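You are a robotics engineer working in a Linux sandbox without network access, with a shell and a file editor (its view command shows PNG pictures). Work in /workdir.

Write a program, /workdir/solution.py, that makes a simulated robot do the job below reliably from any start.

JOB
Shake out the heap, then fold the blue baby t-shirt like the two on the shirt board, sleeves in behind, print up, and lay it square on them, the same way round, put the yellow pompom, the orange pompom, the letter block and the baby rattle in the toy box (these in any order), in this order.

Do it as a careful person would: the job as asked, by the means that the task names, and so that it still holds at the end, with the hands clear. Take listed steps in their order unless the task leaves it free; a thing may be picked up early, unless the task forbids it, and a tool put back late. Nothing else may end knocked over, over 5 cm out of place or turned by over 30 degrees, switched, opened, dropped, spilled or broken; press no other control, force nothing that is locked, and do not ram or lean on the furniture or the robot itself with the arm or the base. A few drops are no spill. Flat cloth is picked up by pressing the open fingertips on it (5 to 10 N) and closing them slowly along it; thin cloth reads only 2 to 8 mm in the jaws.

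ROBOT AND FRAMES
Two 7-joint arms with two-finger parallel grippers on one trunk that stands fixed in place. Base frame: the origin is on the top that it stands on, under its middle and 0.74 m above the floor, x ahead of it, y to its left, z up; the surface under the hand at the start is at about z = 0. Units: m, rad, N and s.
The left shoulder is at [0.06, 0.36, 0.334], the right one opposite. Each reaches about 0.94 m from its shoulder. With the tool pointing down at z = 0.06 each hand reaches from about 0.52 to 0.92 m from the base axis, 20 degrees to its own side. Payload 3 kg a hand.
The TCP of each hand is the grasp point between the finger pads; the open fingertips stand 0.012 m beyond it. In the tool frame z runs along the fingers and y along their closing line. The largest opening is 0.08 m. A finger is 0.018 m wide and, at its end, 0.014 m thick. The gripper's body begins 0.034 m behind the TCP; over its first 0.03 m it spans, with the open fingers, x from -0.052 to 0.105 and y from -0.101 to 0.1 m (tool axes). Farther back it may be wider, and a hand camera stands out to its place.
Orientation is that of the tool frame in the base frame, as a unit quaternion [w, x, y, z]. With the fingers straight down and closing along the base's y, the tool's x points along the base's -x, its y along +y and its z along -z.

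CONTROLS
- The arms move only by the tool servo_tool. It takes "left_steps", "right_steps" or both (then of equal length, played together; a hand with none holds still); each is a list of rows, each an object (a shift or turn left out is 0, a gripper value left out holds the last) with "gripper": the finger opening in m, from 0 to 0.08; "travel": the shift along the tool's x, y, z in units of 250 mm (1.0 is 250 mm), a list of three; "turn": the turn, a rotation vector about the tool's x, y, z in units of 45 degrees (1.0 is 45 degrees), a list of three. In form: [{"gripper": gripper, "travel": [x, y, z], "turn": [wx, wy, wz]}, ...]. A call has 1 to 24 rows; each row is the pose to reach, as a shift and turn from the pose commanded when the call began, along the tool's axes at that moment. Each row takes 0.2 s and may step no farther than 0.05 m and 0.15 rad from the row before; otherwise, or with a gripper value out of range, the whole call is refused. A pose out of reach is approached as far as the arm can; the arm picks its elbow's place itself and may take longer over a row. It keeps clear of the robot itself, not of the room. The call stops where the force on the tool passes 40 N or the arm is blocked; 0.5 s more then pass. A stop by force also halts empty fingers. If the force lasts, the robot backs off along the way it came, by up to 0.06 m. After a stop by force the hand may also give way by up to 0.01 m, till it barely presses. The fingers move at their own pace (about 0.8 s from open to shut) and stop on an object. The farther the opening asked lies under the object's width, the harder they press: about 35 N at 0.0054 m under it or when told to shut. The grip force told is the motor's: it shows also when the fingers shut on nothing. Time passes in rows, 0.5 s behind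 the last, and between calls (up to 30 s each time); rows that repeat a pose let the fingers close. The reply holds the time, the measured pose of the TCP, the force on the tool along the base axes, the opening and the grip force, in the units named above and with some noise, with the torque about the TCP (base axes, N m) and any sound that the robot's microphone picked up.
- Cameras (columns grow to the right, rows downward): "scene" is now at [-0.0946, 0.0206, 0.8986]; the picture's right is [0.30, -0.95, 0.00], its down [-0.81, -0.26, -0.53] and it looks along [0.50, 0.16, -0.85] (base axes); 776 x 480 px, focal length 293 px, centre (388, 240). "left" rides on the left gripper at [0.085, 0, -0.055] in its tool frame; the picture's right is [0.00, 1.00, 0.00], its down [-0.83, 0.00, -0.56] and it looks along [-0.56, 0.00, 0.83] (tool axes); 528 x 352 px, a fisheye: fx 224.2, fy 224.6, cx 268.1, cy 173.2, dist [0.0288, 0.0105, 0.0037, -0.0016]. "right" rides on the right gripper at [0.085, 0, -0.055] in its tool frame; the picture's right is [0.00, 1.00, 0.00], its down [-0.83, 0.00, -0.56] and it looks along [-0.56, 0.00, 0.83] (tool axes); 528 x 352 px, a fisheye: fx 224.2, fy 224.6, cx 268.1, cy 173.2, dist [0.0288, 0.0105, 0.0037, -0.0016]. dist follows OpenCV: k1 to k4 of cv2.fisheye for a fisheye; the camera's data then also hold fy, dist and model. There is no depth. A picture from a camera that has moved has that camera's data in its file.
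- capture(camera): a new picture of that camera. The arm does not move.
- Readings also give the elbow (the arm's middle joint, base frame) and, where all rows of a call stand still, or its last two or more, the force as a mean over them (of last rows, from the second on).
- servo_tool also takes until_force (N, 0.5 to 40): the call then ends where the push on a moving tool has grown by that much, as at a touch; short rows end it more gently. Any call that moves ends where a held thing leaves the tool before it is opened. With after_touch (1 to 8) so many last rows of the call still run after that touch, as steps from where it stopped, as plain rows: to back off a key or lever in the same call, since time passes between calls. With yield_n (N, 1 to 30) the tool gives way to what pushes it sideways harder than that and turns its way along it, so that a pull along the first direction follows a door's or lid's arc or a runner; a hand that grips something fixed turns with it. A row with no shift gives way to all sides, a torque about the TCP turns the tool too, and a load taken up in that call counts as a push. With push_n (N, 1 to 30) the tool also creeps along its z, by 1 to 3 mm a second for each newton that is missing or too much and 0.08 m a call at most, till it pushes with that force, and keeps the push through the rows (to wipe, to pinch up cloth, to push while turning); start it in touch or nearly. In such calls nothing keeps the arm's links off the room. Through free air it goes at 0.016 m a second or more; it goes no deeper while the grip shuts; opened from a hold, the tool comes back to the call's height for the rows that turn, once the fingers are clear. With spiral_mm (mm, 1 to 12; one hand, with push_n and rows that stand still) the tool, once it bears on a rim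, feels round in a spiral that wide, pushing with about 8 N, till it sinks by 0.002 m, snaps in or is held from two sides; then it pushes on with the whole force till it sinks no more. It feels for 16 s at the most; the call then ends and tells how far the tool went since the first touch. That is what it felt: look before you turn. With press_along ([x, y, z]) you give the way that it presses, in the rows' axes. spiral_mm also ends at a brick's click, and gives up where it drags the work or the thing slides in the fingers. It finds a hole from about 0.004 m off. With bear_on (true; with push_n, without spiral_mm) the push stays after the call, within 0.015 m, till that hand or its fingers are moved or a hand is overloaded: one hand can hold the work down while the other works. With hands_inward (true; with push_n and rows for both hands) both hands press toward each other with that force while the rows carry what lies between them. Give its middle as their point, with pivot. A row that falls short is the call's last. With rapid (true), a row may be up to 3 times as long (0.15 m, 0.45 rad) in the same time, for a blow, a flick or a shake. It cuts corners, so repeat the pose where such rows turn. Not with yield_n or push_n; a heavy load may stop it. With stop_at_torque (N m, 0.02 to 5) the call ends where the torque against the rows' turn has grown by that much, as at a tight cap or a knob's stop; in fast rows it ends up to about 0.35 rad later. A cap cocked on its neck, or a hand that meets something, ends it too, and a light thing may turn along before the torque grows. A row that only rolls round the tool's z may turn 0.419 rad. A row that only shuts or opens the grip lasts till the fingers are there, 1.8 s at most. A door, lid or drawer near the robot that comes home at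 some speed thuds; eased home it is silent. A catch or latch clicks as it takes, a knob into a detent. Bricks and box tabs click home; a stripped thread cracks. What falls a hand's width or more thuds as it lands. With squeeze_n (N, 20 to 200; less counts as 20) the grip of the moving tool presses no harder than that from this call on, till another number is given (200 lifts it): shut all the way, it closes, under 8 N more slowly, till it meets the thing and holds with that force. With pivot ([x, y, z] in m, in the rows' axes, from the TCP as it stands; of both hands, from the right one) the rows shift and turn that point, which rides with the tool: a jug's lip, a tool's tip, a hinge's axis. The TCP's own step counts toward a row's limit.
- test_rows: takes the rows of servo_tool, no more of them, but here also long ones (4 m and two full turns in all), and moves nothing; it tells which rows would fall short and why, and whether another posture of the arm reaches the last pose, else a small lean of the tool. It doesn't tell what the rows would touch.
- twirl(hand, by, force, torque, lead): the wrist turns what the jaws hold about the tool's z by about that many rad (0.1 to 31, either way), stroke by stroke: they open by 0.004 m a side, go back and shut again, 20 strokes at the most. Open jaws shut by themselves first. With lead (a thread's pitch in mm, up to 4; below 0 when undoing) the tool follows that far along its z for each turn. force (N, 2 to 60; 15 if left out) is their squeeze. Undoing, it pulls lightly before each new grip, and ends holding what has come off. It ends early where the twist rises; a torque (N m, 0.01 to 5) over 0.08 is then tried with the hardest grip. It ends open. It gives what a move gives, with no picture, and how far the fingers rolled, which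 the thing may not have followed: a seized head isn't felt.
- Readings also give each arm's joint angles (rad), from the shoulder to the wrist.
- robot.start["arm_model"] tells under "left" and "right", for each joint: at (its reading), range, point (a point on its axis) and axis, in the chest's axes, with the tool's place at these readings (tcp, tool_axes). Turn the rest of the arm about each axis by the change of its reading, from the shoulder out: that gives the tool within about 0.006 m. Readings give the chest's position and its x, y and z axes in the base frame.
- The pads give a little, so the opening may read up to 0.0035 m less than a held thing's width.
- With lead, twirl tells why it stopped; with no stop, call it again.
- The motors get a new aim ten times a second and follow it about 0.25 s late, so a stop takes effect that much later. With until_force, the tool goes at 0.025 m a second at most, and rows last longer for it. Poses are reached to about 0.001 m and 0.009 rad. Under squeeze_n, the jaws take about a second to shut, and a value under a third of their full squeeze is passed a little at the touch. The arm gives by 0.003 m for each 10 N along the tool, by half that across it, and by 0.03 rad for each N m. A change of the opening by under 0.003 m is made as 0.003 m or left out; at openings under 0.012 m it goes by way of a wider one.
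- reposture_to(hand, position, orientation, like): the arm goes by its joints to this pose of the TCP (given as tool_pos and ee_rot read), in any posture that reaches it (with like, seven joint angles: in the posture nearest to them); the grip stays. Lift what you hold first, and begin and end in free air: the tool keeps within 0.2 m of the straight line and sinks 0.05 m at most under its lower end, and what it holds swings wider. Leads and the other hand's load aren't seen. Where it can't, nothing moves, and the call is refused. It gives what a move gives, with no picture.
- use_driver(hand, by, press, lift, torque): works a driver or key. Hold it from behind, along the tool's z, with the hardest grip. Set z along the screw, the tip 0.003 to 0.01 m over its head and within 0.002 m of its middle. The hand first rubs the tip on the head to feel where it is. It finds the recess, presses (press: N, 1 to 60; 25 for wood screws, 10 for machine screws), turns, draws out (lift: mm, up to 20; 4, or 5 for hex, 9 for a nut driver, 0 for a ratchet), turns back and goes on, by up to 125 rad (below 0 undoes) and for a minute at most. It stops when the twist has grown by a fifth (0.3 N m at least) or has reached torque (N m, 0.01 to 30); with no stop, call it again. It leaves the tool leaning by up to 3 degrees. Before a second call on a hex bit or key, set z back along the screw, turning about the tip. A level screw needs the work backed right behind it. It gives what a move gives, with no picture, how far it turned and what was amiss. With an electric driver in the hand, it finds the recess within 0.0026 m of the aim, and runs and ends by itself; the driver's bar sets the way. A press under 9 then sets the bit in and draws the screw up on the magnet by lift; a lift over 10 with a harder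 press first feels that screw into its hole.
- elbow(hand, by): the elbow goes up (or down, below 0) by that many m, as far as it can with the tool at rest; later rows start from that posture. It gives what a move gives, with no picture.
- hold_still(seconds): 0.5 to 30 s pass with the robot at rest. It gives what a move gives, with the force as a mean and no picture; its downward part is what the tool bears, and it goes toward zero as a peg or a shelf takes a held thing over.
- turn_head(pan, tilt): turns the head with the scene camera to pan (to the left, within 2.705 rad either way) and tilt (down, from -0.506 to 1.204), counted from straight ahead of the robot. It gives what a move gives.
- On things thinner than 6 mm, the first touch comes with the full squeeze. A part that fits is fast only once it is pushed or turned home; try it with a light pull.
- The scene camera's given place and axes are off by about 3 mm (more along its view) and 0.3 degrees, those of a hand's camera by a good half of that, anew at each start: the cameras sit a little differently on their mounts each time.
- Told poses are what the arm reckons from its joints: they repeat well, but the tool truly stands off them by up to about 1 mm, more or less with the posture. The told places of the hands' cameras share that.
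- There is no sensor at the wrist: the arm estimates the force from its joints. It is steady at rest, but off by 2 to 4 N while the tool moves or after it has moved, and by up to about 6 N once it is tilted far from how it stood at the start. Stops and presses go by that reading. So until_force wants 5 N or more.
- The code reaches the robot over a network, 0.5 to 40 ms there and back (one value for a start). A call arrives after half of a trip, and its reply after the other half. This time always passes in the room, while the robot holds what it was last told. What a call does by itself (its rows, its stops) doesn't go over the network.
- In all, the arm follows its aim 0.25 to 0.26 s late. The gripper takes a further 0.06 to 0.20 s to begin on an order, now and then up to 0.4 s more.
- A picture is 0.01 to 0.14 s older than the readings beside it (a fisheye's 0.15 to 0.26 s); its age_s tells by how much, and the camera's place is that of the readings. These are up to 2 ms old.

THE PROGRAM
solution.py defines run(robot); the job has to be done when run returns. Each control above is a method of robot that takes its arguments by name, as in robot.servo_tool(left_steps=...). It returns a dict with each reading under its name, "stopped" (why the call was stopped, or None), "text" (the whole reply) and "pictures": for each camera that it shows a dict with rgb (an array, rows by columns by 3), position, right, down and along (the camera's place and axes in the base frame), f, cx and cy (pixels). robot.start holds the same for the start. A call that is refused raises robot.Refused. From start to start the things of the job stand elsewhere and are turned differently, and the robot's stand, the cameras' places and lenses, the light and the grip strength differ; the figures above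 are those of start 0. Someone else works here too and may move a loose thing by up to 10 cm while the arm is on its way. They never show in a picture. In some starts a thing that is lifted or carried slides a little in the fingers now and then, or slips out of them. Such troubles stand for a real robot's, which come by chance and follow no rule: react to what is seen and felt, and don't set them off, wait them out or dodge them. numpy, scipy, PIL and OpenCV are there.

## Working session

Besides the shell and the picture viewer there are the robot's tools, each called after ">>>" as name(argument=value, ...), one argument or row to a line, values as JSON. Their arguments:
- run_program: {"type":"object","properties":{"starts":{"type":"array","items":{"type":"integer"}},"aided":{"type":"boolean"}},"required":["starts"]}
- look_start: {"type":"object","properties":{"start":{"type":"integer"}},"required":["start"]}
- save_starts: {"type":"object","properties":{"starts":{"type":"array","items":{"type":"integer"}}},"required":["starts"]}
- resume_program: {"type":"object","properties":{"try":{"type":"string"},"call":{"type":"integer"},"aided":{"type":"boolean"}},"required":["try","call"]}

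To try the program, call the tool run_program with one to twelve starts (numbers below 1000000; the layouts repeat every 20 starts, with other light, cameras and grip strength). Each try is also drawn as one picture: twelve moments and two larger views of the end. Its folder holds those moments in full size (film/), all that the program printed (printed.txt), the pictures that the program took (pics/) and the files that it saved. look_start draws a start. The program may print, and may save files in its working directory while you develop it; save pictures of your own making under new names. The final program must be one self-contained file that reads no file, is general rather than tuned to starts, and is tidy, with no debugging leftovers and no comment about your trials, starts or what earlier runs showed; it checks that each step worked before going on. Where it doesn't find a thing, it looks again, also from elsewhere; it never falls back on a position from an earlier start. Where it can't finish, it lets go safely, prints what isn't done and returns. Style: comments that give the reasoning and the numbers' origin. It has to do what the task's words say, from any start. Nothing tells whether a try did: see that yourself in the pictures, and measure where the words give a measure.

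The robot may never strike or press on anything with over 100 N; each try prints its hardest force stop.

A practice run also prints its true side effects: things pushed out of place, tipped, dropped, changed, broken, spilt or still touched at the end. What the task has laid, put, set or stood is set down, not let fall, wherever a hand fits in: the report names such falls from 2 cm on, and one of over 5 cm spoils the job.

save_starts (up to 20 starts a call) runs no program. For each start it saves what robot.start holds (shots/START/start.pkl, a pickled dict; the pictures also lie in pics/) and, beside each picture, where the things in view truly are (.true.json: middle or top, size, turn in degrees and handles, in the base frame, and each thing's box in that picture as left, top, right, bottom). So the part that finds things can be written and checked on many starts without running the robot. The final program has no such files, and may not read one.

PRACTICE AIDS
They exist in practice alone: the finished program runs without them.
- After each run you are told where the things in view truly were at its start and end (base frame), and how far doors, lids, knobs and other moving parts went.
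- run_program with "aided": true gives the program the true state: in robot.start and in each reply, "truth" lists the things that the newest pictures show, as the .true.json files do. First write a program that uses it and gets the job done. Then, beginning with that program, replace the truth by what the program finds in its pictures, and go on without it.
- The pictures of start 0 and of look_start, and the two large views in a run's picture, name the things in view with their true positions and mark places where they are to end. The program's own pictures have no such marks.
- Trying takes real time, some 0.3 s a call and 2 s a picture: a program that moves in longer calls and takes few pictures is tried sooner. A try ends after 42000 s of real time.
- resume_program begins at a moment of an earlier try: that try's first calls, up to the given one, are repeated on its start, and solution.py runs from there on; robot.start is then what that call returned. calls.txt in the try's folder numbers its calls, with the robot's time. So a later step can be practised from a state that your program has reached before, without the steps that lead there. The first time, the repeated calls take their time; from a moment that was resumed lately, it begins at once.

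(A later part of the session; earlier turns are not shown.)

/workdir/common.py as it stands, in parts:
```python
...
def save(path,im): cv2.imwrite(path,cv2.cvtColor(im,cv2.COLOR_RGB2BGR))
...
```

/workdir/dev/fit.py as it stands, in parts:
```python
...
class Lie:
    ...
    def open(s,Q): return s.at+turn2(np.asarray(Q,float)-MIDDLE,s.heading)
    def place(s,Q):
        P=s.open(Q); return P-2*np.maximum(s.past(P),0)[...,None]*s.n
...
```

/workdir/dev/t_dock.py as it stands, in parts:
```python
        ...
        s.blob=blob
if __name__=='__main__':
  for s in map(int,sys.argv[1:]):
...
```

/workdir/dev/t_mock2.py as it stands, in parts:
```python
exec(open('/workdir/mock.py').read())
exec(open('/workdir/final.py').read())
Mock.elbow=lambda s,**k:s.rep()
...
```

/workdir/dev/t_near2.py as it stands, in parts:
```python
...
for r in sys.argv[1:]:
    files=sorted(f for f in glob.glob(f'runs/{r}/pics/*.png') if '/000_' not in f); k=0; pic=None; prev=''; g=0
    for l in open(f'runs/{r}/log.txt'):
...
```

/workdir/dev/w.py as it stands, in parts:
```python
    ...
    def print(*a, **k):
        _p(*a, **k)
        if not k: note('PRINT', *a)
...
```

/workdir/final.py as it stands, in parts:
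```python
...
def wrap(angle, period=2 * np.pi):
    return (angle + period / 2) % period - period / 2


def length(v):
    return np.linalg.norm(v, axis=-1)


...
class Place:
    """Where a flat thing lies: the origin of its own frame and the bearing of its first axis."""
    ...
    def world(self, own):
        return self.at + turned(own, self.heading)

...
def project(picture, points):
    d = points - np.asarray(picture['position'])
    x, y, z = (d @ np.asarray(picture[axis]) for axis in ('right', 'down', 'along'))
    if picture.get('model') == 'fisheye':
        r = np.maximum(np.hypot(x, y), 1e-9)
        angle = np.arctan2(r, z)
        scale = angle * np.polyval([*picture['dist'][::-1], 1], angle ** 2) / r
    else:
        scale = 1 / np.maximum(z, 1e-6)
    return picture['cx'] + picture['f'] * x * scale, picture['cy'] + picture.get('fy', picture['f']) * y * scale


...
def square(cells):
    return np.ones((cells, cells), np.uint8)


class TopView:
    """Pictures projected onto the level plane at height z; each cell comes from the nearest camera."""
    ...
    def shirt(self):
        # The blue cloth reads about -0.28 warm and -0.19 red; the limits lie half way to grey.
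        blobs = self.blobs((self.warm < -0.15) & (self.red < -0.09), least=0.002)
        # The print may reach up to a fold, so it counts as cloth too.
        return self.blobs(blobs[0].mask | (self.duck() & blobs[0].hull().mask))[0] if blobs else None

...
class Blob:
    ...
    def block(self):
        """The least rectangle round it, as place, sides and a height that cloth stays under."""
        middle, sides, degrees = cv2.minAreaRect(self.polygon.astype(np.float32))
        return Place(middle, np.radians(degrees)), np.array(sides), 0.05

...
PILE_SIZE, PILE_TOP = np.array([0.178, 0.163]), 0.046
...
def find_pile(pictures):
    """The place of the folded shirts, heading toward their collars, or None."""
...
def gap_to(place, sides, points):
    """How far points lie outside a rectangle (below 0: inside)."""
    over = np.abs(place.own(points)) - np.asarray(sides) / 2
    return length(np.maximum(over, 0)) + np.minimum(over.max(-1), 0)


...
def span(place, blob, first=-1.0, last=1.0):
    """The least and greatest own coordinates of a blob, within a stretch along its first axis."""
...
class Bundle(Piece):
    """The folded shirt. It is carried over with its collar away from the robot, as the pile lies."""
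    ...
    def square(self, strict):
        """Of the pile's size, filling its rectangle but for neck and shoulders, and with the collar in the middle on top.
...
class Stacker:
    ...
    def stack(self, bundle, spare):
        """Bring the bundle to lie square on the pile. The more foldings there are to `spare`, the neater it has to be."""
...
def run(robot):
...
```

```bash
cd /workdir; cat tv.py; cat > dev/seq.py <<'E'
# seq.py run... : the shirt's measures in every overhead picture of the right hand (no log needed)
import sys,glob,os,json
exec(open('/workdir/final.py').read())
from PIL import Image
np.set_printoptions(precision=3,suppress=True,linewidth=200)
def load(f):
    p=json.load(open(f[:-4]+'.json')); p=p.get('camera',p) if isinstance(p.get('camera'),dict) else p
    p['rgb']=np.array(Image.open(f).convert('RGB')); return p
if __name__=='__main__':
  for r in sys.argv[1:]:
    print('==',r)
    for f in sorted(glob.glob(f'runs/{r}/pics/*_right.png')):
        p=load(f); n=os.path.basename(f)[:3]
        if n=='000' or p['position'][2]<0.3 or p['along'][2]>-0.93: continue
        pile=find_pile([p]); v=TopView([p],0.008); b=v.shirt()
        if b is None or not b.whole: continue
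        on=pile is not None and gap_to(pile,PILE_SIZE,b.centre)<0.02
        if on: b=TopView([p],0.054).shirt()
        s=f'{n} z{p["position"][2]:.2f} area {b.area:.4f}'
        if 0.018<b.area<0.036:
            try:
                u=Bundle(b,pile.heading if on else 0); s+=f' {"PILE" if on else "desk"} sides {u.sides} fill {u.fill:.2f} duck {u.duck} {u.duck_area:.4f} sq {u.square(True)}'
                if on: s+=f' over {(span(pile,b)*[[-1],[1]]-PILE_SIZE/2).ravel()} turn {np.degrees(wrap(u.place.heading-pile.heading)):.0f}'
            except Setback as e: s+=str(e)
        else: s+=f' block {np.sort(b.block()[1])}'
        print(s)
E
python3 dev/seq.py 048_start41 048_start44 048_start46 048_start49 048_start50 048_start54 2>&1 | cut -c1-170
```

```text
# top views of pictures: tv.py run:n[:z] ... -> pics/a.png (crop round the blue shirt)
import sys,glob,json,os
for f in sorted(glob.glob('/workdir/src/[1-2]*.py')): exec(open(f).read())
from PIL import Image
tiles=[]; HALF=float(os.environ.get('H',0.14)); N=int(os.environ.get('N',420))
for a in sys.argv[1:]:
    r,n,*z=a.split(':'); z=float(z[0]) if z else 0.012
    f=glob.glob(f'/workdir/runs/{r}/pics/{int(n):03d}_*.png')[0]
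    p=json.load(open(f[:-4]+'.json')); p['rgb']=np.array(Image.open(f).convert('RGB'))
    b=TopView([p],z).shirt(); c=b.centre
    g=c+HALF-2*HALF/N*np.stack(np.meshgrid(np.arange(N),np.arange(N),indexing='ij'),-1)
    u,v=project(p,np.dstack([g,np.full((N,N),z)]))
    im=cv2.remap(p['rgb'],np.float32(u-.5),np.float32(v-.5),cv2.INTER_CUBIC)
    im=np.clip(im*1.25,0,255).astype(np.uint8)
    cv2.putText(im,a[2:],(3,14),0,0.45,(255,255,0),1); cv2.line(im,(5,N-6),(5+int(0.05*N/2/HALF),N-6),(255,0,0),2); tiles.append(im)
cols=int(os.environ.get('C',4))
while len(tiles)%cols and len(tiles)>cols: tiles.append(0*tiles[0])
Image.fromarray(np.vstack([np.hstack(tiles[i:i+cols]) for i in range(0,len(tiles),cols)])).save('/workdir/pics/a.png')
== 048_start41
113 z0.50 area 0.0904 block [0.339 0.398]
133 z0.50 area 0.0682 block [0.274 0.329]
147 z0.50 area 0.0660 block [0.267 0.336]
160 z0.50 area 0.0470 block [0.148 0.345]
182 z0.35 area 0.0264 desk sides [0.17  0.165] fill 0.94 duck [-0.04   0.008] 0.0027 sq True
189 z0.35 area 0.0268 desk sides [0.171 0.167] fill 0.94 duck [-0.039  0.008] 0.0027 sq True
195 z0.36 area 0.0268 desk sides [0.171 0.168] fill 0.94 duck [-0.038  0.008] 0.0027 sq True
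210 z0.38 area 0.0284 desk sides [0.17  0.179] fill 0.93 duck [-0.04   0.018] 0.0023 sq False
216 z0.38 area 0.0285 desk sides [0.169 0.18 ] fill 0.94 duck [-0.04   0.018] 0.0023 sq False
223 z0.38 area 0.0280 desk sides [0.17  0.176] fill 0.94 duck [-0.039  0.016] 0.0024 sq True
225 z0.35 area 0.0268 desk sides [0.171 0.168] fill 0.94 duck [-0.038  0.008] 0.0027 sq True
244 z0.40 area 0.0254 PILE sides [0.177 0.15 ] fill 0.96 duck [-0.03  -0.002] 0.0029 sq True over [-0.001 -0.014 -0.003  0.006] turn -3
246 z0.38 area 0.0255 PILE sides [0.176 0.151] fill 0.96 duck [-0.03  -0.002] 0.0029 sq True over [-0.001 -0.014 -0.003  0.008] turn -3
252 z0.38 area 0.0254 PILE sides [0.176 0.15 ] fill 0.96 duck [-0.03  -0.002] 0.0029 sq True over [-0.001 -0.014 -0.003  0.008] turn -3
259 z0.38 area 0.0251 PILE sides [0.174 0.149] fill 0.97 duck [-0.031 -0.001] 0.0030 sq True over [-0.003 -0.015 -0.002  0.006] turn -4
265 z0.38 area 0.0254 PILE sides [0.176 0.15 ] fill 0.96 duck [-0.029 -0.002] 0.0030 sq True over [-0.    -0.016 -0.003  0.007] turn -2
272 z0.38 area 0.0255 PILE sides [0.176 0.15 ] fill 0.96 duck [-0.03  -0.002] 0.0029 sq True over [-0.001 -0.014 -0.003  0.007] turn -3
== 048_start44
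014 z0.38 area 0.0202the print of the folded shirt does not show
022 z0.38 area 0.0207the print of the folded shirt does not show
124 z0.50 area 0.0871 block [0.338 0.378]
144 z0.50 area 0.0658 block [0.247 0.342]
157 z0.50 area 0.0628 block [0.245 0.339]
170 z0.50 area 0.0443 block [0.142 0.336]
189 z0.35 area 0.0235 desk sides [0.168 0.148] fill 0.94 duck [-0.026 -0.004] 0.0025 sq True
196 z0.36 area 0.0234 desk sides [0.167 0.148] fill 0.95 duck [-0.026 -0.005] 0.0026 sq True
205 z0.38 area 0.0247 desk sides [0.164 0.161] fill 0.93 duck [-0.014  0.008] 0.0015 sq False
214 z0.35 area 0.0235 desk sides [0.168 0.148] fill 0.94 duck [-0.027 -0.005] 0.0025 sq True
234 z0.40 area 0.0261 PILE sides [0.148 0.232] fill 0.76 duck [-0.021 -0.001] 0.0030 sq False over [ 0.018 -0.026 -0.002  0.054] turn 59
236 z0.38 area 0.0260 PILE sides [0.148 0.231] fill 0.76 duck [-0.021  0.001] 0.0030 sq False over [ 0.018 -0.027 -0.002  0.055] turn 60
262 z0.38 area 0.0278the print of the folded shirt does not show
350 z0.50 area 0.0815 block [0.316 0.334]
372 z0.50 area 0.0875 block [0.335 0.376]
390 z0.50 area 0.0654 block [0.25  0.337]
403 z0.50 area 0.0508 block [0.167 0.341]
415 z0.50 area 0.0508 block [0.166 0.341]
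434 z0.35 area 0.0286 desk sides [0.171 0.175] fill 0.95 duck [-0.036 -0.004] 0.0025 sq True
440 z0.36 area 0.0285 desk sides [0.173 0.175] fill 0.94 duck [-0.034 -0.003] 0.0024 sq True
451 z0.36 area 0.0287 desk sides [0.173 0.176] fill 0.94 duck [-0.034 -0.003] 0.0024 sq True
470 z0.40 area 0.0293 PILE sides [0.179 0.171] fill 0.96 duck [-0.028 -0.001] 0.0026 sq True over [-0.005  0.002  0.007  0.006] turn 3
472 z0.38 area 0.0294 PILE sides [0.179 0.171] fill 0.96 duck [-0.028 -0.002] 0.0027 sq True over [-0.004  0.003  0.007  0.005] turn 2
478 z0.38 area 0.0294 PILE sides [0.179 0.172] fill 0.96 duck [-0.027 -0.002] 0.0026 sq True over [-0.004  0.003  0.007  0.006] turn 4
484 z0.38 area 0.0292 PILE sides [0.18 0.17] fill 0.96 duck [-0.028 -0.001] 0.0027 sq True over [-0.005  0.003  0.008  0.006] turn 3
490 z0.38 area 0.0292 PILE sides [0.178 0.171] fill 0.96 duck [-0.027 -0.002] 0.0027 sq True over [-0.003  0.003  0.006  0.005] turn 3
497 z0.38 area 0.0294 PILE sides [0.18  0.171] fill 0.96 duck [-0.027 -0.001] 0.0027 sq True over [-0.004  0.002  0.007  0.007] turn 3
== 048_start46
110 z0.50 area 0.0896 block [0.339 0.401]
130 z0.50 area 0.0702 block [0.282 0.331]
144 z0.50 area 0.0673 block [0.281 0.335]
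157 z0.50 area 0.0467 block [0.149 0.346]
188 z0.35 area 0.0267 desk sides [0.173 0.167] fill 0.93 duck [-0.036  0.011] 0.0028 sq True
195 z0.35 area 0.0270 desk sides [0.172 0.169] fill 0.93 duck [-0.036  0.01 ] 0.0028 sq True
201 z0.36 area 0.0269 desk sides [0.173 0.167] fill 0.93 duck [-0.036  0.011] 0.0028 sq True
218 z0.38 area 0.0278 desk sides [0.17  0.176] fill 0.93 duck [-0.037  0.018] 0.0028 sq False
220 z0.35 area 0.0269 desk sides [0.172 0.168] fill 0.93 duck [-0.035  0.011] 0.0027 sq True
241 z0.40 area 0.0257 PILE sides [0.184 0.166] fill 0.84 duck [-0.025  0.   ] 0.0022 sq False over [-0.003 -0.008  0.004  0.029] turn -15
243 z0.38 area 0.0257 PILE sides [0.185 0.165] fill 0.84 duck [-0.025  0.001] 0.0022 sq False over [-0.002 -0.008  0.004  0.028] turn -15
348 z0.50 area 0.0905 block [0.334 0.401]
383 z0.50 area 0.0902 block [0.33  0.406]
401 z0.50 area 0.0651 block [0.262 0.336]
414 z0.50 area 0.0475 block [0.163 0.338]
427 z0.50 area 0.0460 block [0.146 0.339]
433 z0.50 area 0.0469 block [0.159 0.334]
451 z0.36 area 0.0263 desk sides [0.169 0.165] fill 0.94 duck [-0.033 -0.001] 0.0026 sq True
457 z0.35 area 0.0264 desk sides [0.169 0.166] fill 0.94 duck [-0.033 -0.002] 0.0025 sq True
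465 z0.38 area 0.0283 desk sides [0.167 0.185] fill 0.91 duck [-0.027  0.003] 0.0017 sq False
472 z0.38 area 0.0271 desk sides [0.167 0.176] fill 0.92 duck [-0.028  0.001] 0.0021 sq True
474 z0.36 area 0.0263 desk sides [0.169 0.167] fill 0.94 duck [-0.033 -0.002] 0.0025 sq True
493 z0.40 area 0.0263 PILE sides [0.17  0.163] fill 0.95 duck [-0.031 -0.008] 0.0028 sq True over [-0.001  0.001 -0.004  0.007] turn -8
495 z0.38 area 0.0264 PILE sides [0.171 0.164] fill 0.94 duck [-0.032 -0.007] 0.0028 sq True over [-0.001  0.002 -0.004  0.006] turn -8
501 z0.38 area 0.0265 PILE sides [0.171 0.164] fill 0.94 duck [-0.031 -0.007] 0.0029 sq True over [-0.001  0.002 -0.004  0.007] turn -8
507 z0.38 area 0.0265 PILE sides [0.171 0.163] fill 0.95 duck [-0.032 -0.007] 0.0029 sq True over [-0.     0.001 -0.004  0.007] turn -8
== 048_start49
126 z0.50 area 0.0881 block [0.312 0.342]
146 z0.50 area 0.0655 block [0.227 0.341]
159 z0.50 area 0.0651 block [0.224 0.343]
173 z0.50 area 0.0481 block [0.156 0.339]
192 z0.35 area 0.0260 desk sides [0.171 0.157] fill 0.97 duck [-0.038 -0.007] 0.0028 sq True
198 z0.36 area 0.0261 desk sides [0.17  0.159] fill 0.96 duck [-0.036 -0.007] 0.0028 sq True
214 z0.38 area 0.0270 desk sides [0.17  0.165] fill 0.96 duck [-0.033  0.002] 0.0024 sq True
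216 z0.35 area 0.0262 desk sides [0.17 0.16] fill 0.96 duck [-0.036 -0.007] 0.0028 sq True
237 z0.40 area 0.0256 PILE sides [0.167 0.158] fill 0.97 duck [-0.034 -0.007] 0.0030 sq True over [-0.002 -0.007 -0.008  0.002] turn 1
239 z0.38 area 0.0257 PILE sides [0.168 0.158] fill 0.97 duck [-0.034 -0.007] 0.0030 sq True over [-0.002 -0.007 -0.008  0.003] turn 0
245 z0.38 area 0.0258 PILE sides [0.167 0.159] fill 0.97 duck [-0.034 -0.007] 0.0030 sq True over [-0.002 -0.006 -0.009  0.002] turn 1
251 z0.38 area 0.0257 PILE sides [0.168 0.159] fill 0.97 duck [-0.034 -0.007] 0.0030 sq True over [-0.002 -0.008 -0.009  0.003] turn 1
258 z0.38 area 0.0259 PILE sides [0.168 0.159] fill 0.97 duck [-0.034 -0.007] 0.0030 sq True over [-0.002 -0.007 -0.008  0.003] turn 0
== 048_start50
015 z0.38 area 0.0266the print of the folded shirt does not show
146 z0.50 area 0.0867 block [0.332 0.371]
165 z0.50 area 0.0653 block [0.26  0.339]
179 z0.50 area 0.0508 block [0.174 0.337]
192 z0.50 area 0.0483 block [0.155 0.341]
212 z0.35 area 0.0264 desk sides [0.17  0.162] fill 0.96 duck [-0.037 -0.008] 0.0029 sq True
219 z0.36 area 0.0261 desk sides [0.167 0.163] fill 0.96 duck [-0.035 -0.008] 0.0028 sq True
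226 z0.35 area 0.0261 desk sides [0.168 0.163] fill 0.96 duck [-0.035 -0.008] 0.0028 sq True
228 z0.38 area 0.0280 desk sides [0.165 0.18 ] fill 0.94 duck [-0.034 -0.   ] 0.0025 sq True
234 z0.38 area 0.0277 desk sides [0.166 0.177] fill 0.95 duck [-0.034 -0.002] 0.0026 sq True
236 z0.36 area 0.0261 desk sides [0.167 0.163] fill 0.95 duck [-0.035 -0.008] 0.0028 sq True
256 z0.40 area 0.0259 PILE sides [0.167 0.174] fill 0.89 duck [-0.029 -0.008] 0.0032 sq True over [-0.002  0.02  -0.009 -0.008] turn 1
258 z0.38 area 0.0260 PILE sides [0.167 0.174] fill 0.89 duck [-0.029 -0.008] 0.0033 sq True over [-0.002  0.021 -0.009 -0.008] turn 1
260 z0.38 area 0.0260 PILE sides [0.167 0.173] fill 0.90 duck [-0.028 -0.008] 0.0033 sq True over [-0.002  0.021 -0.009 -0.008] turn 2
267 z0.38 area 0.0259 PILE sides [0.166 0.174] fill 0.89 duck [-0.029 -0.007] 0.0033 sq True over [-0.002  0.02  -0.01  -0.008] turn 0
273 z0.38 area 0.0259 PILE sides [0.166 0.175] fill 0.89 duck [-0.029 -0.008] 0.0033 sq True over [-0.002  0.021 -0.01  -0.008] turn 0
280 z0.38 area 0.0260 PILE sides [0.166 0.174] fill 0.90 duck [-0.029 -0.008] 0.0033 sq True over [-0.001  0.02  -0.01  -0.009] turn 0
282 z0.40 area 0.0259 PILE sides [0.166 0.172] fill 0.91 duck [-0.029 -0.009] 0.0032 sq True over [-0.001  0.018 -0.011 -0.009] turn 0
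300 z0.40 area 0.0286 PILE sides [0.168 0.2  ] fill 0.85 duck [-0.026 -0.023] 0.0030 sq False over [ 0.007  0.009 -0.014  0.031] turn 3
302 z0.38 area 0.0285 PILE sides [0.167 0.198] fill 0.86 duck [-0.026 -0.022] 0.0031 sq False over [ 0.007  0.009 -0.015  0.031] turn 5
328 z0.38 area 0.0270the print of the folded shirt does not show
414 z0.50 area 0.0848 block [0.332 0.336]
438 z0.50 area 0.0839 block [0.316 0.333]
456 z0.50 area 0.0663 block [0.23  0.335]
469 z0.50 area 0.0648 block [0.231 0.336]
481 z0.50 area 0.0569 block [0.191 0.351]
493 z0.50 area 0.0483 block [0.177 0.338]
506 z0.50 area 0.0471 block [0.158 0.342]
525 z0.36 area 0.0257 desk sides [0.165 0.164] fill 0.95 duck [-0.04 -0.01] 0.0027 sq True
531 z0.36 area 0.0259 desk sides [0.165 0.164] fill 0.95 duck [-0.038 -0.01 ] 0.0026 sq True
537 z0.35 area 0.0259 desk sides [0.165 0.165] fill 0.95 duck [-0.037 -0.01 ] 0.0026 sq True
552 z0.38 area 0.0272 desk sides [0.163 0.185] fill 0.90 duck [-0.038 -0.008] 0.0030 sq False
554 z0.36 area 0.0259 desk sides [0.166 0.164] fill 0.95 duck [-0.038 -0.009] 0.0027 sq True
573 z0.40 area 0.0250 PILE sides [0.165 0.166] fill 0.92 duck [-0.036 -0.008] 0.0027 sq True over [-0.011  0.004 -0.002 -0.002] turn 2
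576 z0.38 area 0.0251 PILE sides [0.165 0.166] fill 0.91 duck [-0.036 -0.008] 0.0027 sq True over [-0.011  0.004 -0.002 -0.001] turn 2
581 z0.38 area 0.0252 PILE sides [0.165 0.167] fill 0.91 duck [-0.036 -0.008] 0.0027 sq True over [-0.011  0.005 -0.002 -0.001] turn 2
587 z0.38 area 0.0252 PILE sides [0.165 0.166] fill 0.92 duck [-0.036 -0.008] 0.0027 sq True over [-0.01   0.005 -0.001 -0.002] turn 2
593 z0.38 area 0.0251 PILE sides [0.165 0.166] fill 0.92 duck [-0.036 -0.008] 0.0027 sq True over [-0.011  0.004 -0.001 -0.001] turn 2
== 048_start54
172 z0.50 area 0.0862 block [0.333 0.335]
191 z0.50 area 0.0672 block [0.249 0.334]
204 z0.50 area 0.0668 block [0.237 0.343]
217 z0.50 area 0.0495 block [0.156 0.346]
223 z0.50 area 0.0495 block [0.158 0.345]
242 z0.36 area 0.0252 desk sides [0.169 0.157] fill 0.95 duck [-0.033  0.004] 0.0025 sq True
248 z0.35 area 0.0251 desk sides [0.168 0.158] fill 0.95 duck [-0.031  0.005] 0.0025 sq True
257 z0.38 area 0.0268 desk sides [0.17  0.175] fill 0.90 duck [-0.022  0.013] 0.0025 sq True
263 z0.38 area 0.0261 desk sides [0.169 0.169] fill 0.92 duck [-0.025  0.01 ] 0.0025 sq True
266 z0.35 area 0.0251 desk sides [0.168 0.158] fill 0.95 duck [-0.031  0.004] 0.0025 sq True
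285 z0.40 area 0.0257 PILE sides [0.177 0.155] fill 0.94 duck [-0.028  0.006] 0.0026 sq True over [ 0.    -0.006 -0.002 -0.001] turn -2
287 z0.38 area 0.0257 PILE sides [0.176 0.156] fill 0.94 duck [-0.028  0.006] 0.0026 sq True over [ 0.001 -0.007 -0.003  0.001] turn -2
293 z0.38 area 0.0257 PILE sides [0.176 0.156] fill 0.94 duck [-0.028  0.006] 0.0026 sq True over [ 0.001 -0.007 -0.003 -0.   ] turn -2
299 z0.38 area 0.0258 PILE sides [0.176 0.156] fill 0.94 duck [-0.028  0.006] 0.0027 sq True over [ 0.001 -0.007 -0.003  0.   ] turn -1
305 z0.38 area 0.0257 PILE sides [0.177 0.156] fill 0.93 duck [-0.028  0.006] 0.0027 sq True over [ 0.001 -0.007 -0.001  0.   ] turn -2
```

```bash
cd /workdir; H=0.15 N=330 C=4 python3 tv.py 048_start41:272:0.054 048_start44:497:0.054 048_start46:507:0.054 048_start49:258:0.054 048_start50:593:0.054 048_start54:305:0.054 048_start44:214:0.008 048_start44:234:0.054 048_start46:220:0.008 048_start46:241:0.054 048_start50:256:0.054 048_start50:300:0.054; cp pics/a.png pics/b.png; python3 - <<'E'
from PIL import Image
im=Image.open('/workdir/runs/048_start41/film.png'); print(im.size)
E
```

```text
(1280, 1000)
```

View /workdir/pics/b.png

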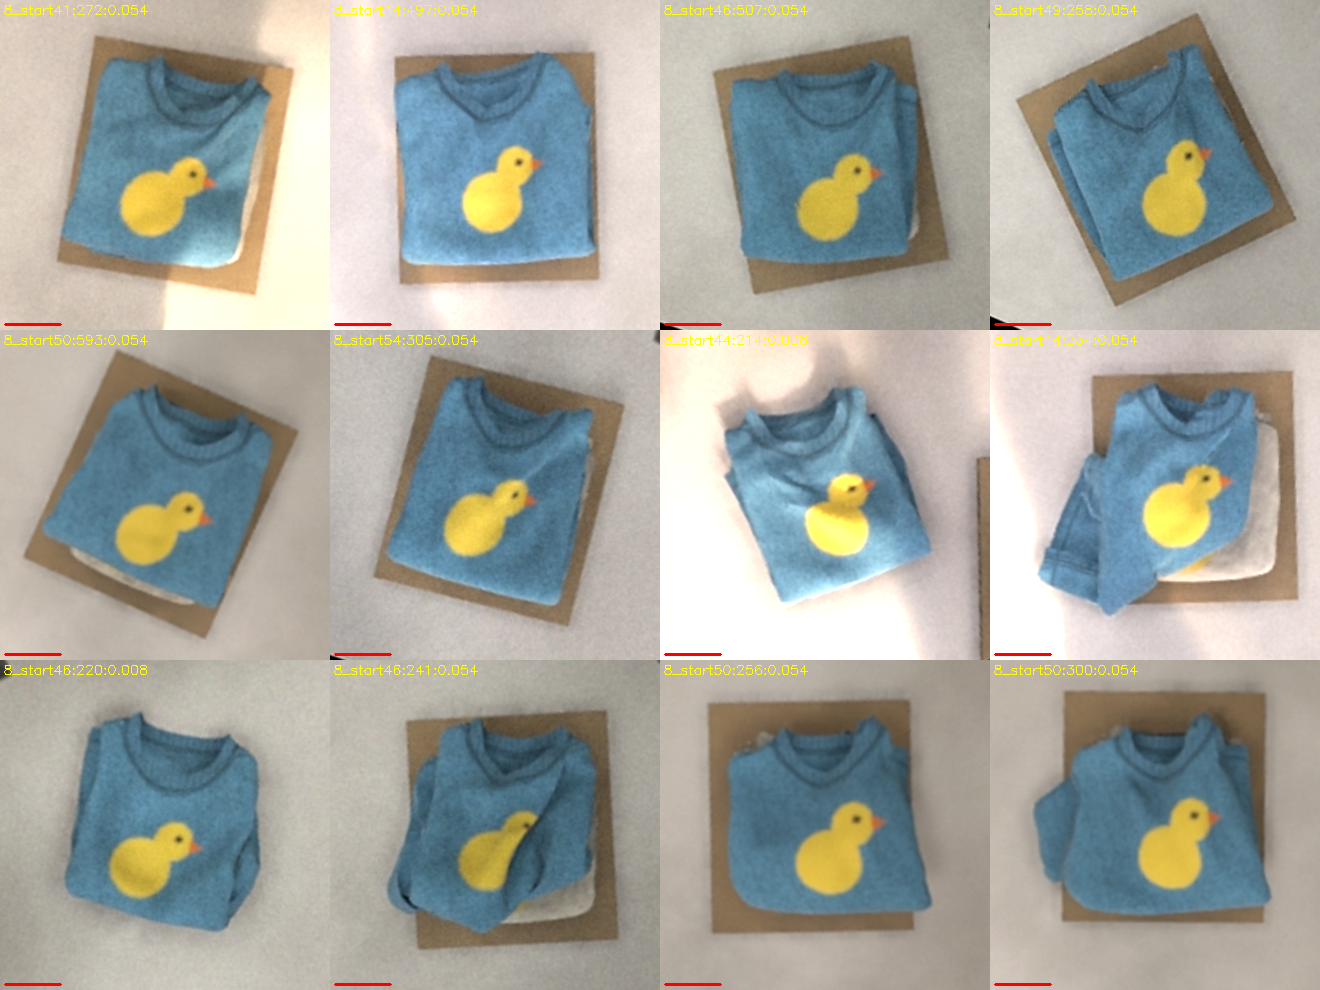

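```bash
cd /workdir; python3 - <<'E'
from PIL import Image
import glob
rows=[]
o=Image.new('RGB',(1280,3*400))
for k,s in enumerate((41,44,46)):
    im=Image.open(f'runs/048_start{s}/film.png').convert('RGB'); o.paste(im.crop((0,600,1280,1000)),(0,400*k))
o.save('pics/a.png')
E
ls runs/048_start41/pics | grep png | tail -22 | tr '\n' ' '
```

```text
277_left.png 280_right.png 287_left.png 293_right.png 294_left.png 297_right.png 304_left.png 310_right.png 311_left.png 312_scene.png 313_left.png 316_right.png 323_left.png 328_right.png 329_left.png 330_scene.png 331_left.png 334_right.png 341_left.png 346_right.png 347_left.png 348_scene.png 
```

View /workdir/pics/a.png

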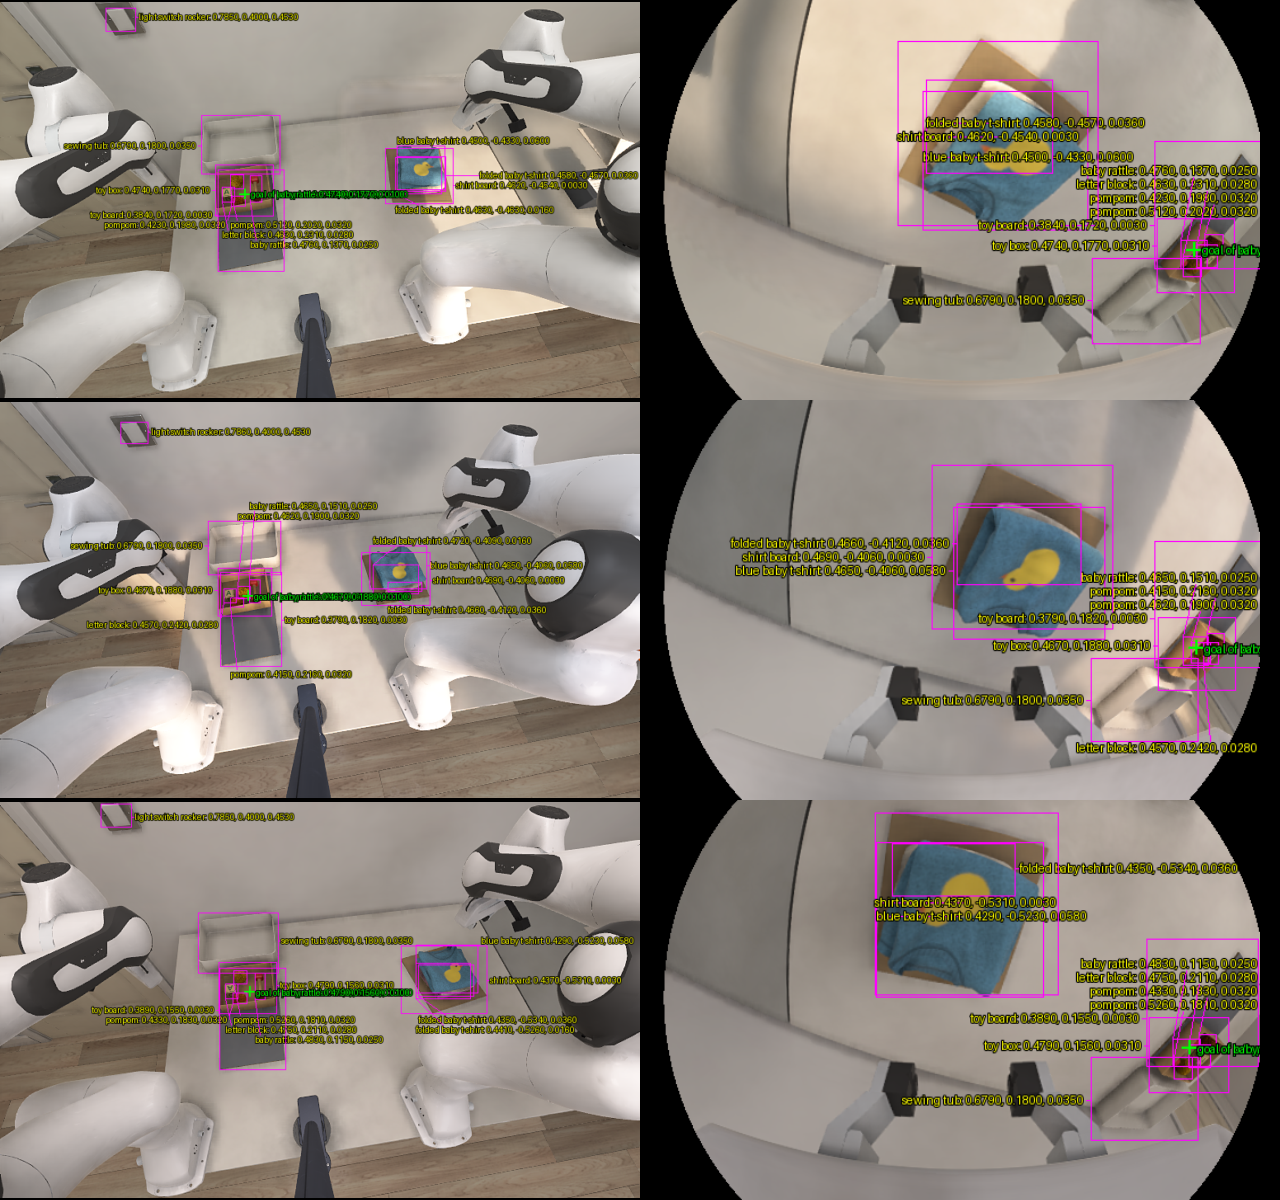

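```bash
cd /workdir; cat > dev/side.py <<'E'
# side.py run:x:y ... : enlarged crop round the pile in the last film frame / scene picture
import sys,glob,json,os
exec(open('/workdir/final.py').read())
from PIL import Image
tiles=[]
for a in sys.argv[1:]:
    r,*n=a.split(':')
    f=glob.glob(f'runs/{r}/pics/{n[0]}_*.png')[0] if n else sorted(glob.glob(f'runs/{r}/pics/*_scene.png'))[-1]
    p=json.load(open(f[:-4]+'.json')); p['rgb']=np.array(Image.open(f).convert('RGB'))
    b=TopView([p],0.05).shirt()
    if b is None: print('none',f); continue
    u,v=project(p,np.r_[b.centre,0.04]); h=0.15*p['f']/length(np.r_[b.centre,0.04]-p['position'])*1.15
    im=np.array(Image.fromarray(p['rgb']).crop((int(u-h),int(v-h),int(u+h),int(v+h))).resize((400,400),Image.BICUBIC))
    cv2.putText(im,r[4:]+' '+os.path.basename(f),(3,14),0,0.45,(255,0,0),1); tiles.append(im)
while len(tiles)%3: tiles.append(0*tiles[0])
Image.fromarray(np.vstack([np.hstack(tiles[i:i+3]) for i in range(0,len(tiles),3)])).save('pics/a.png')
E
python3 dev/side.py 048_start41 048_start44 048_start46 048_start49 048_start50 048_start54; python3 - <<'E'
import numpy as np
D={41:((0.458,-0.457,-99),(0.45,-0.433),[[0.529,-0.434,0.049],[0.437,-0.369,0.025],[0.481,-0.405,0.068],[0.496,-0.444,0.047],[0.539,-0.48,0.048]]),
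44:((0.466,-0.412,-88),(0.465,-0.406),[[0.527,-0.355,0.058],[0.525,-0.451,0.054],[0.47,-0.386,0.063],[0.482,-0.383,0.051],[0.561,-0.401,0.04]]),
46:((0.435,-0.534,-80),(0.429,-0.523),[[0.495,-0.469,0.052],[0.503,-0.585,0.051],[0.435,-0.461,0.066],[0.469,-0.55,0.053],[0.519,-0.533,0.048]]),
49:((0.441,-0.572,-64),(0.433,-0.568),[[0.481,-0.502,0.057],[0.489,-0.541,0.053],[0.438,-0.606,0.055],[0.418,-0.546,0.051],[0.516,-0.547,0.05]]),
50:((0.374,-0.38,-114),(0.374,-0.379),[[0.446,-0.396,0.056],[0.427,-0.427,0.052],[0.377,-0.363,0.051],[0.357,-0.313,0.063],[0.452,-0.413,0.056]]),
54:((0.402,-0.517,-104),(0.397,-0.509),[[0.476,-0.5,0.059],[0.432,-0.554,0.057],[0.405,-0.529,0.051],[0.384,-0.453,0.056],[0.482,-0.533,0.048]])}
np.set_printoptions(precision=3,suppress=True,linewidth=200)
for s,(p,m,c) in D.items():
    h=np.radians(p[2]+90); R=np.array([[np.cos(h),np.sin(h)],[-np.sin(h),np.cos(h)]]); c=np.array(c)
    print(s,'mid',R@(np.array(m)-p[:2]),'pts',[tuple(np.round(np.r_[R@(q[:2]-p[:2]),q[2]],3).tolist()) for q in c])
E
```

```text
41 mid [-0.012  0.022] pts [(0.067, 0.034, 0.049), (-0.035, 0.084, 0.025), (0.015, 0.055, 0.068), (0.035, 0.019, 0.047), (0.084, -0.01, 0.048)]
44 mid [-0.001  0.006] pts [(0.063, 0.055, 0.058), (0.058, -0.041, 0.054), (0.005, 0.026, 0.063), (0.017, 0.028, 0.051), (0.095, 0.008, 0.04)]
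46 mid [-0.004  0.012] pts [(0.07, 0.054, 0.052), (0.058, -0.062, 0.051), (0.013, 0.072, 0.066), (0.031, -0.022, 0.053), (0.083, -0.014, 0.048)]
49 mid [-0.005  0.007] pts [(0.067, 0.045, 0.057), (0.057, 0.007, 0.053), (-0.018, -0.029, 0.055), (-0.009, 0.033, 0.051), (0.078, -0.01, 0.05)]
50 mid [-0.     0.001] pts [(0.072, 0.015, 0.056), (0.068, -0.021, 0.052), (-0.004, 0.017, 0.051), (-0.043, 0.054, 0.063), (0.085, 0.002, 0.056)]
54 mid [-0.007  0.007] pts [(0.068, 0.034, 0.059), (0.038, -0.029, 0.057), (0.006, -0.011, 0.051), (-0.033, 0.058, 0.056), (0.081, 0.004, 0.048)]
```

View /workdir/pics/a.png

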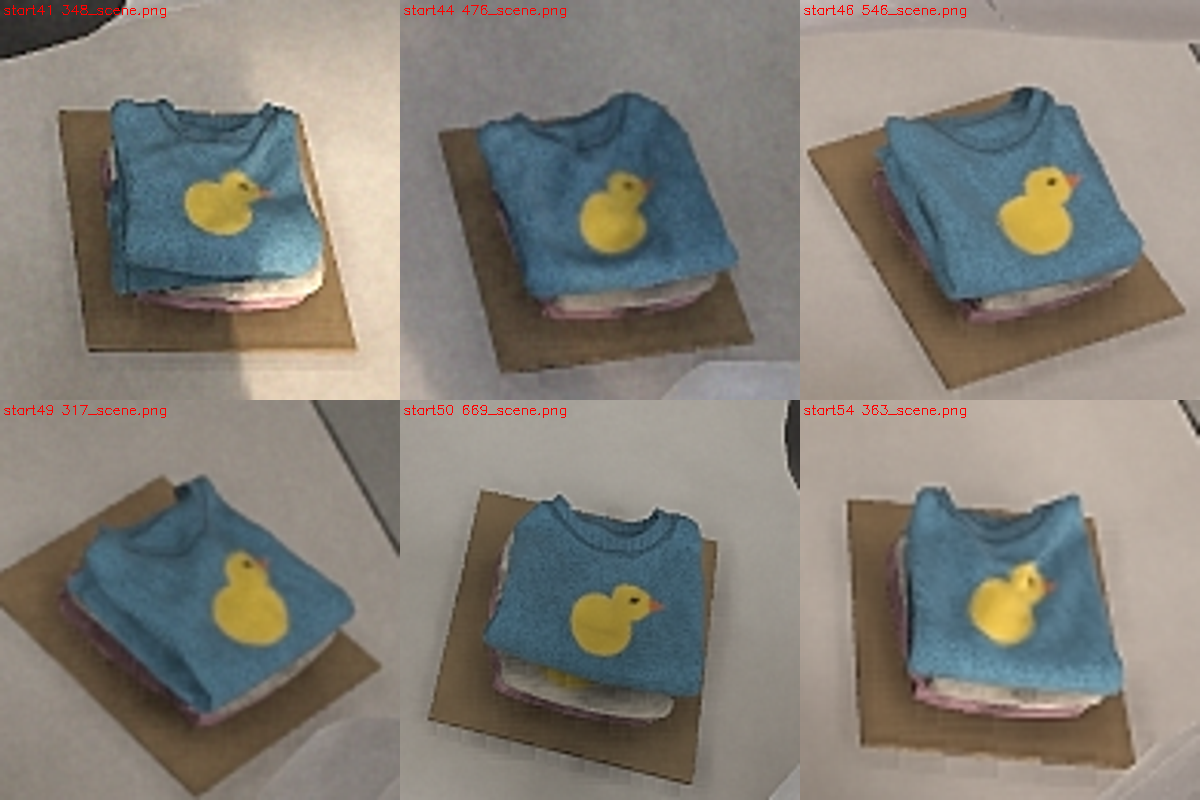

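```bash
cd /workdir; cat > dev/prehop.py <<'E'
import sys,glob,json,os
exec(open('/workdir/final.py').read())
from PIL import Image
np.set_printoptions(precision=3,suppress=True,linewidth=200)
def load(r,n):
    f=glob.glob(f'runs/{r}/pics/{int(n):03d}_*.png')[0]; p=json.load(open(f[:-4]+'.json')); p['rgb']=np.array(Image.open(f).convert('RGB')); return p
N=260; H=0.12
def tile(p,place,z,marks=(),txt='',HH=H):
    own=HH-2*HH/N*np.stack(np.meshgrid(np.arange(N),np.arange(N),indexing='ij'),-1); g=place.world(own)
    u,v=project(p,np.dstack([g,np.full((N,N),z)])); im=cv2.remap(p['rgb'],np.float32(u-.5),np.float32(v-.5),cv2.INTER_CUBIC)
    m=np.median(im[N//2-30:N//2-10,N//2-40:N//2+40].reshape(-1,3),0).max(); im=np.clip(im*(170/m),0,255).astype(np.uint8)
    for q in marks: cv2.circle(im,(int((HH-q[1])*N/2/HH),int((HH-q[0])*N/2/HH)),3,(255,0,0),-1)
    cv2.putText(im,txt,(3,14),0,0.45,(255,0,0),1); return im
rows=[]
for a in sys.argv[1:]:
    r,s,n,after=a.split(':'); r='048_start'+r if len(r)==2 else r
    p=load(r,n); b=Bundle(TopView([p],0.008).shirt(),0.3); print(a,b.place.at,np.degrees(b.place.heading).round(),b.sides,b.grips.ravel())
    nxt=[f for f in sorted(glob.glob(f'runs/{r}/pics/*.png')) if int(n)<int(os.path.basename(f)[:3])<int(after)]
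    ps=load(r,s); bs=TopView([ps],0.008).shirt(); pl=bs.block()[0]; h=pl.heading+(np.pi/2 if bs.block()[1][0]<bs.block()[1][1] else 0)
    t=[tile(ps,Place(pl.at,h),0.008,(),a,0.19),tile(p,b.place,0.008,b.grips,a)]+[tile(load(r,os.path.basename(f)[:3]),b.place,0.008,b.grips,os.path.basename(f)) for f in nxt[:2]]
    pa=load(r,after); t.append(tile(pa,find_pile([pa]),0.054)); rows.append(np.hstack(t))
Image.fromarray(np.vstack(rows)).save('pics/a.png')
E
python3 dev/prehop.py 41:160:225:244 44:170:214:234 46:157:220:241 50:192:236:256; cp pics/a.png pics/b.png; python3 dev/prehop.py 44:415:451:470 46:433:474:493 49:173:216:237 54:223:266:285
```

```text
41:160:225:244 [ 0.45  -0.167] 349.0 [0.171 0.168] [ 0.033  0.072  0.033 -0.055]
44:170:214:234 [ 0.512 -0.117] 20.0 [0.168 0.148] [ 0.034  0.058  0.034 -0.05 ]
46:157:220:241 [ 0.449 -0.176] 348.0 [0.172 0.168] [ 0.032  0.072  0.032 -0.057]
50:192:236:256 [ 0.452 -0.16 ] 348.0 [0.167 0.163] [ 0.034  0.065  0.034 -0.067]
44:415:451:470 [ 0.51  -0.124] 21.0 [0.173 0.176] [ 0.031  0.068  0.031 -0.064]
46:433:474:493 [ 0.48  -0.145] 10.0 [0.169 0.167] [ 0.034  0.066  0.034 -0.066]
49:173:216:237 [ 0.481 -0.144] 8.0 [0.17 0.16] [ 0.033  0.067  0.033 -0.063]
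54:223:266:285 [ 0.491 -0.13 ] 20.0 [0.168 0.158] [ 0.034  0.058  0.034 -0.057]
```

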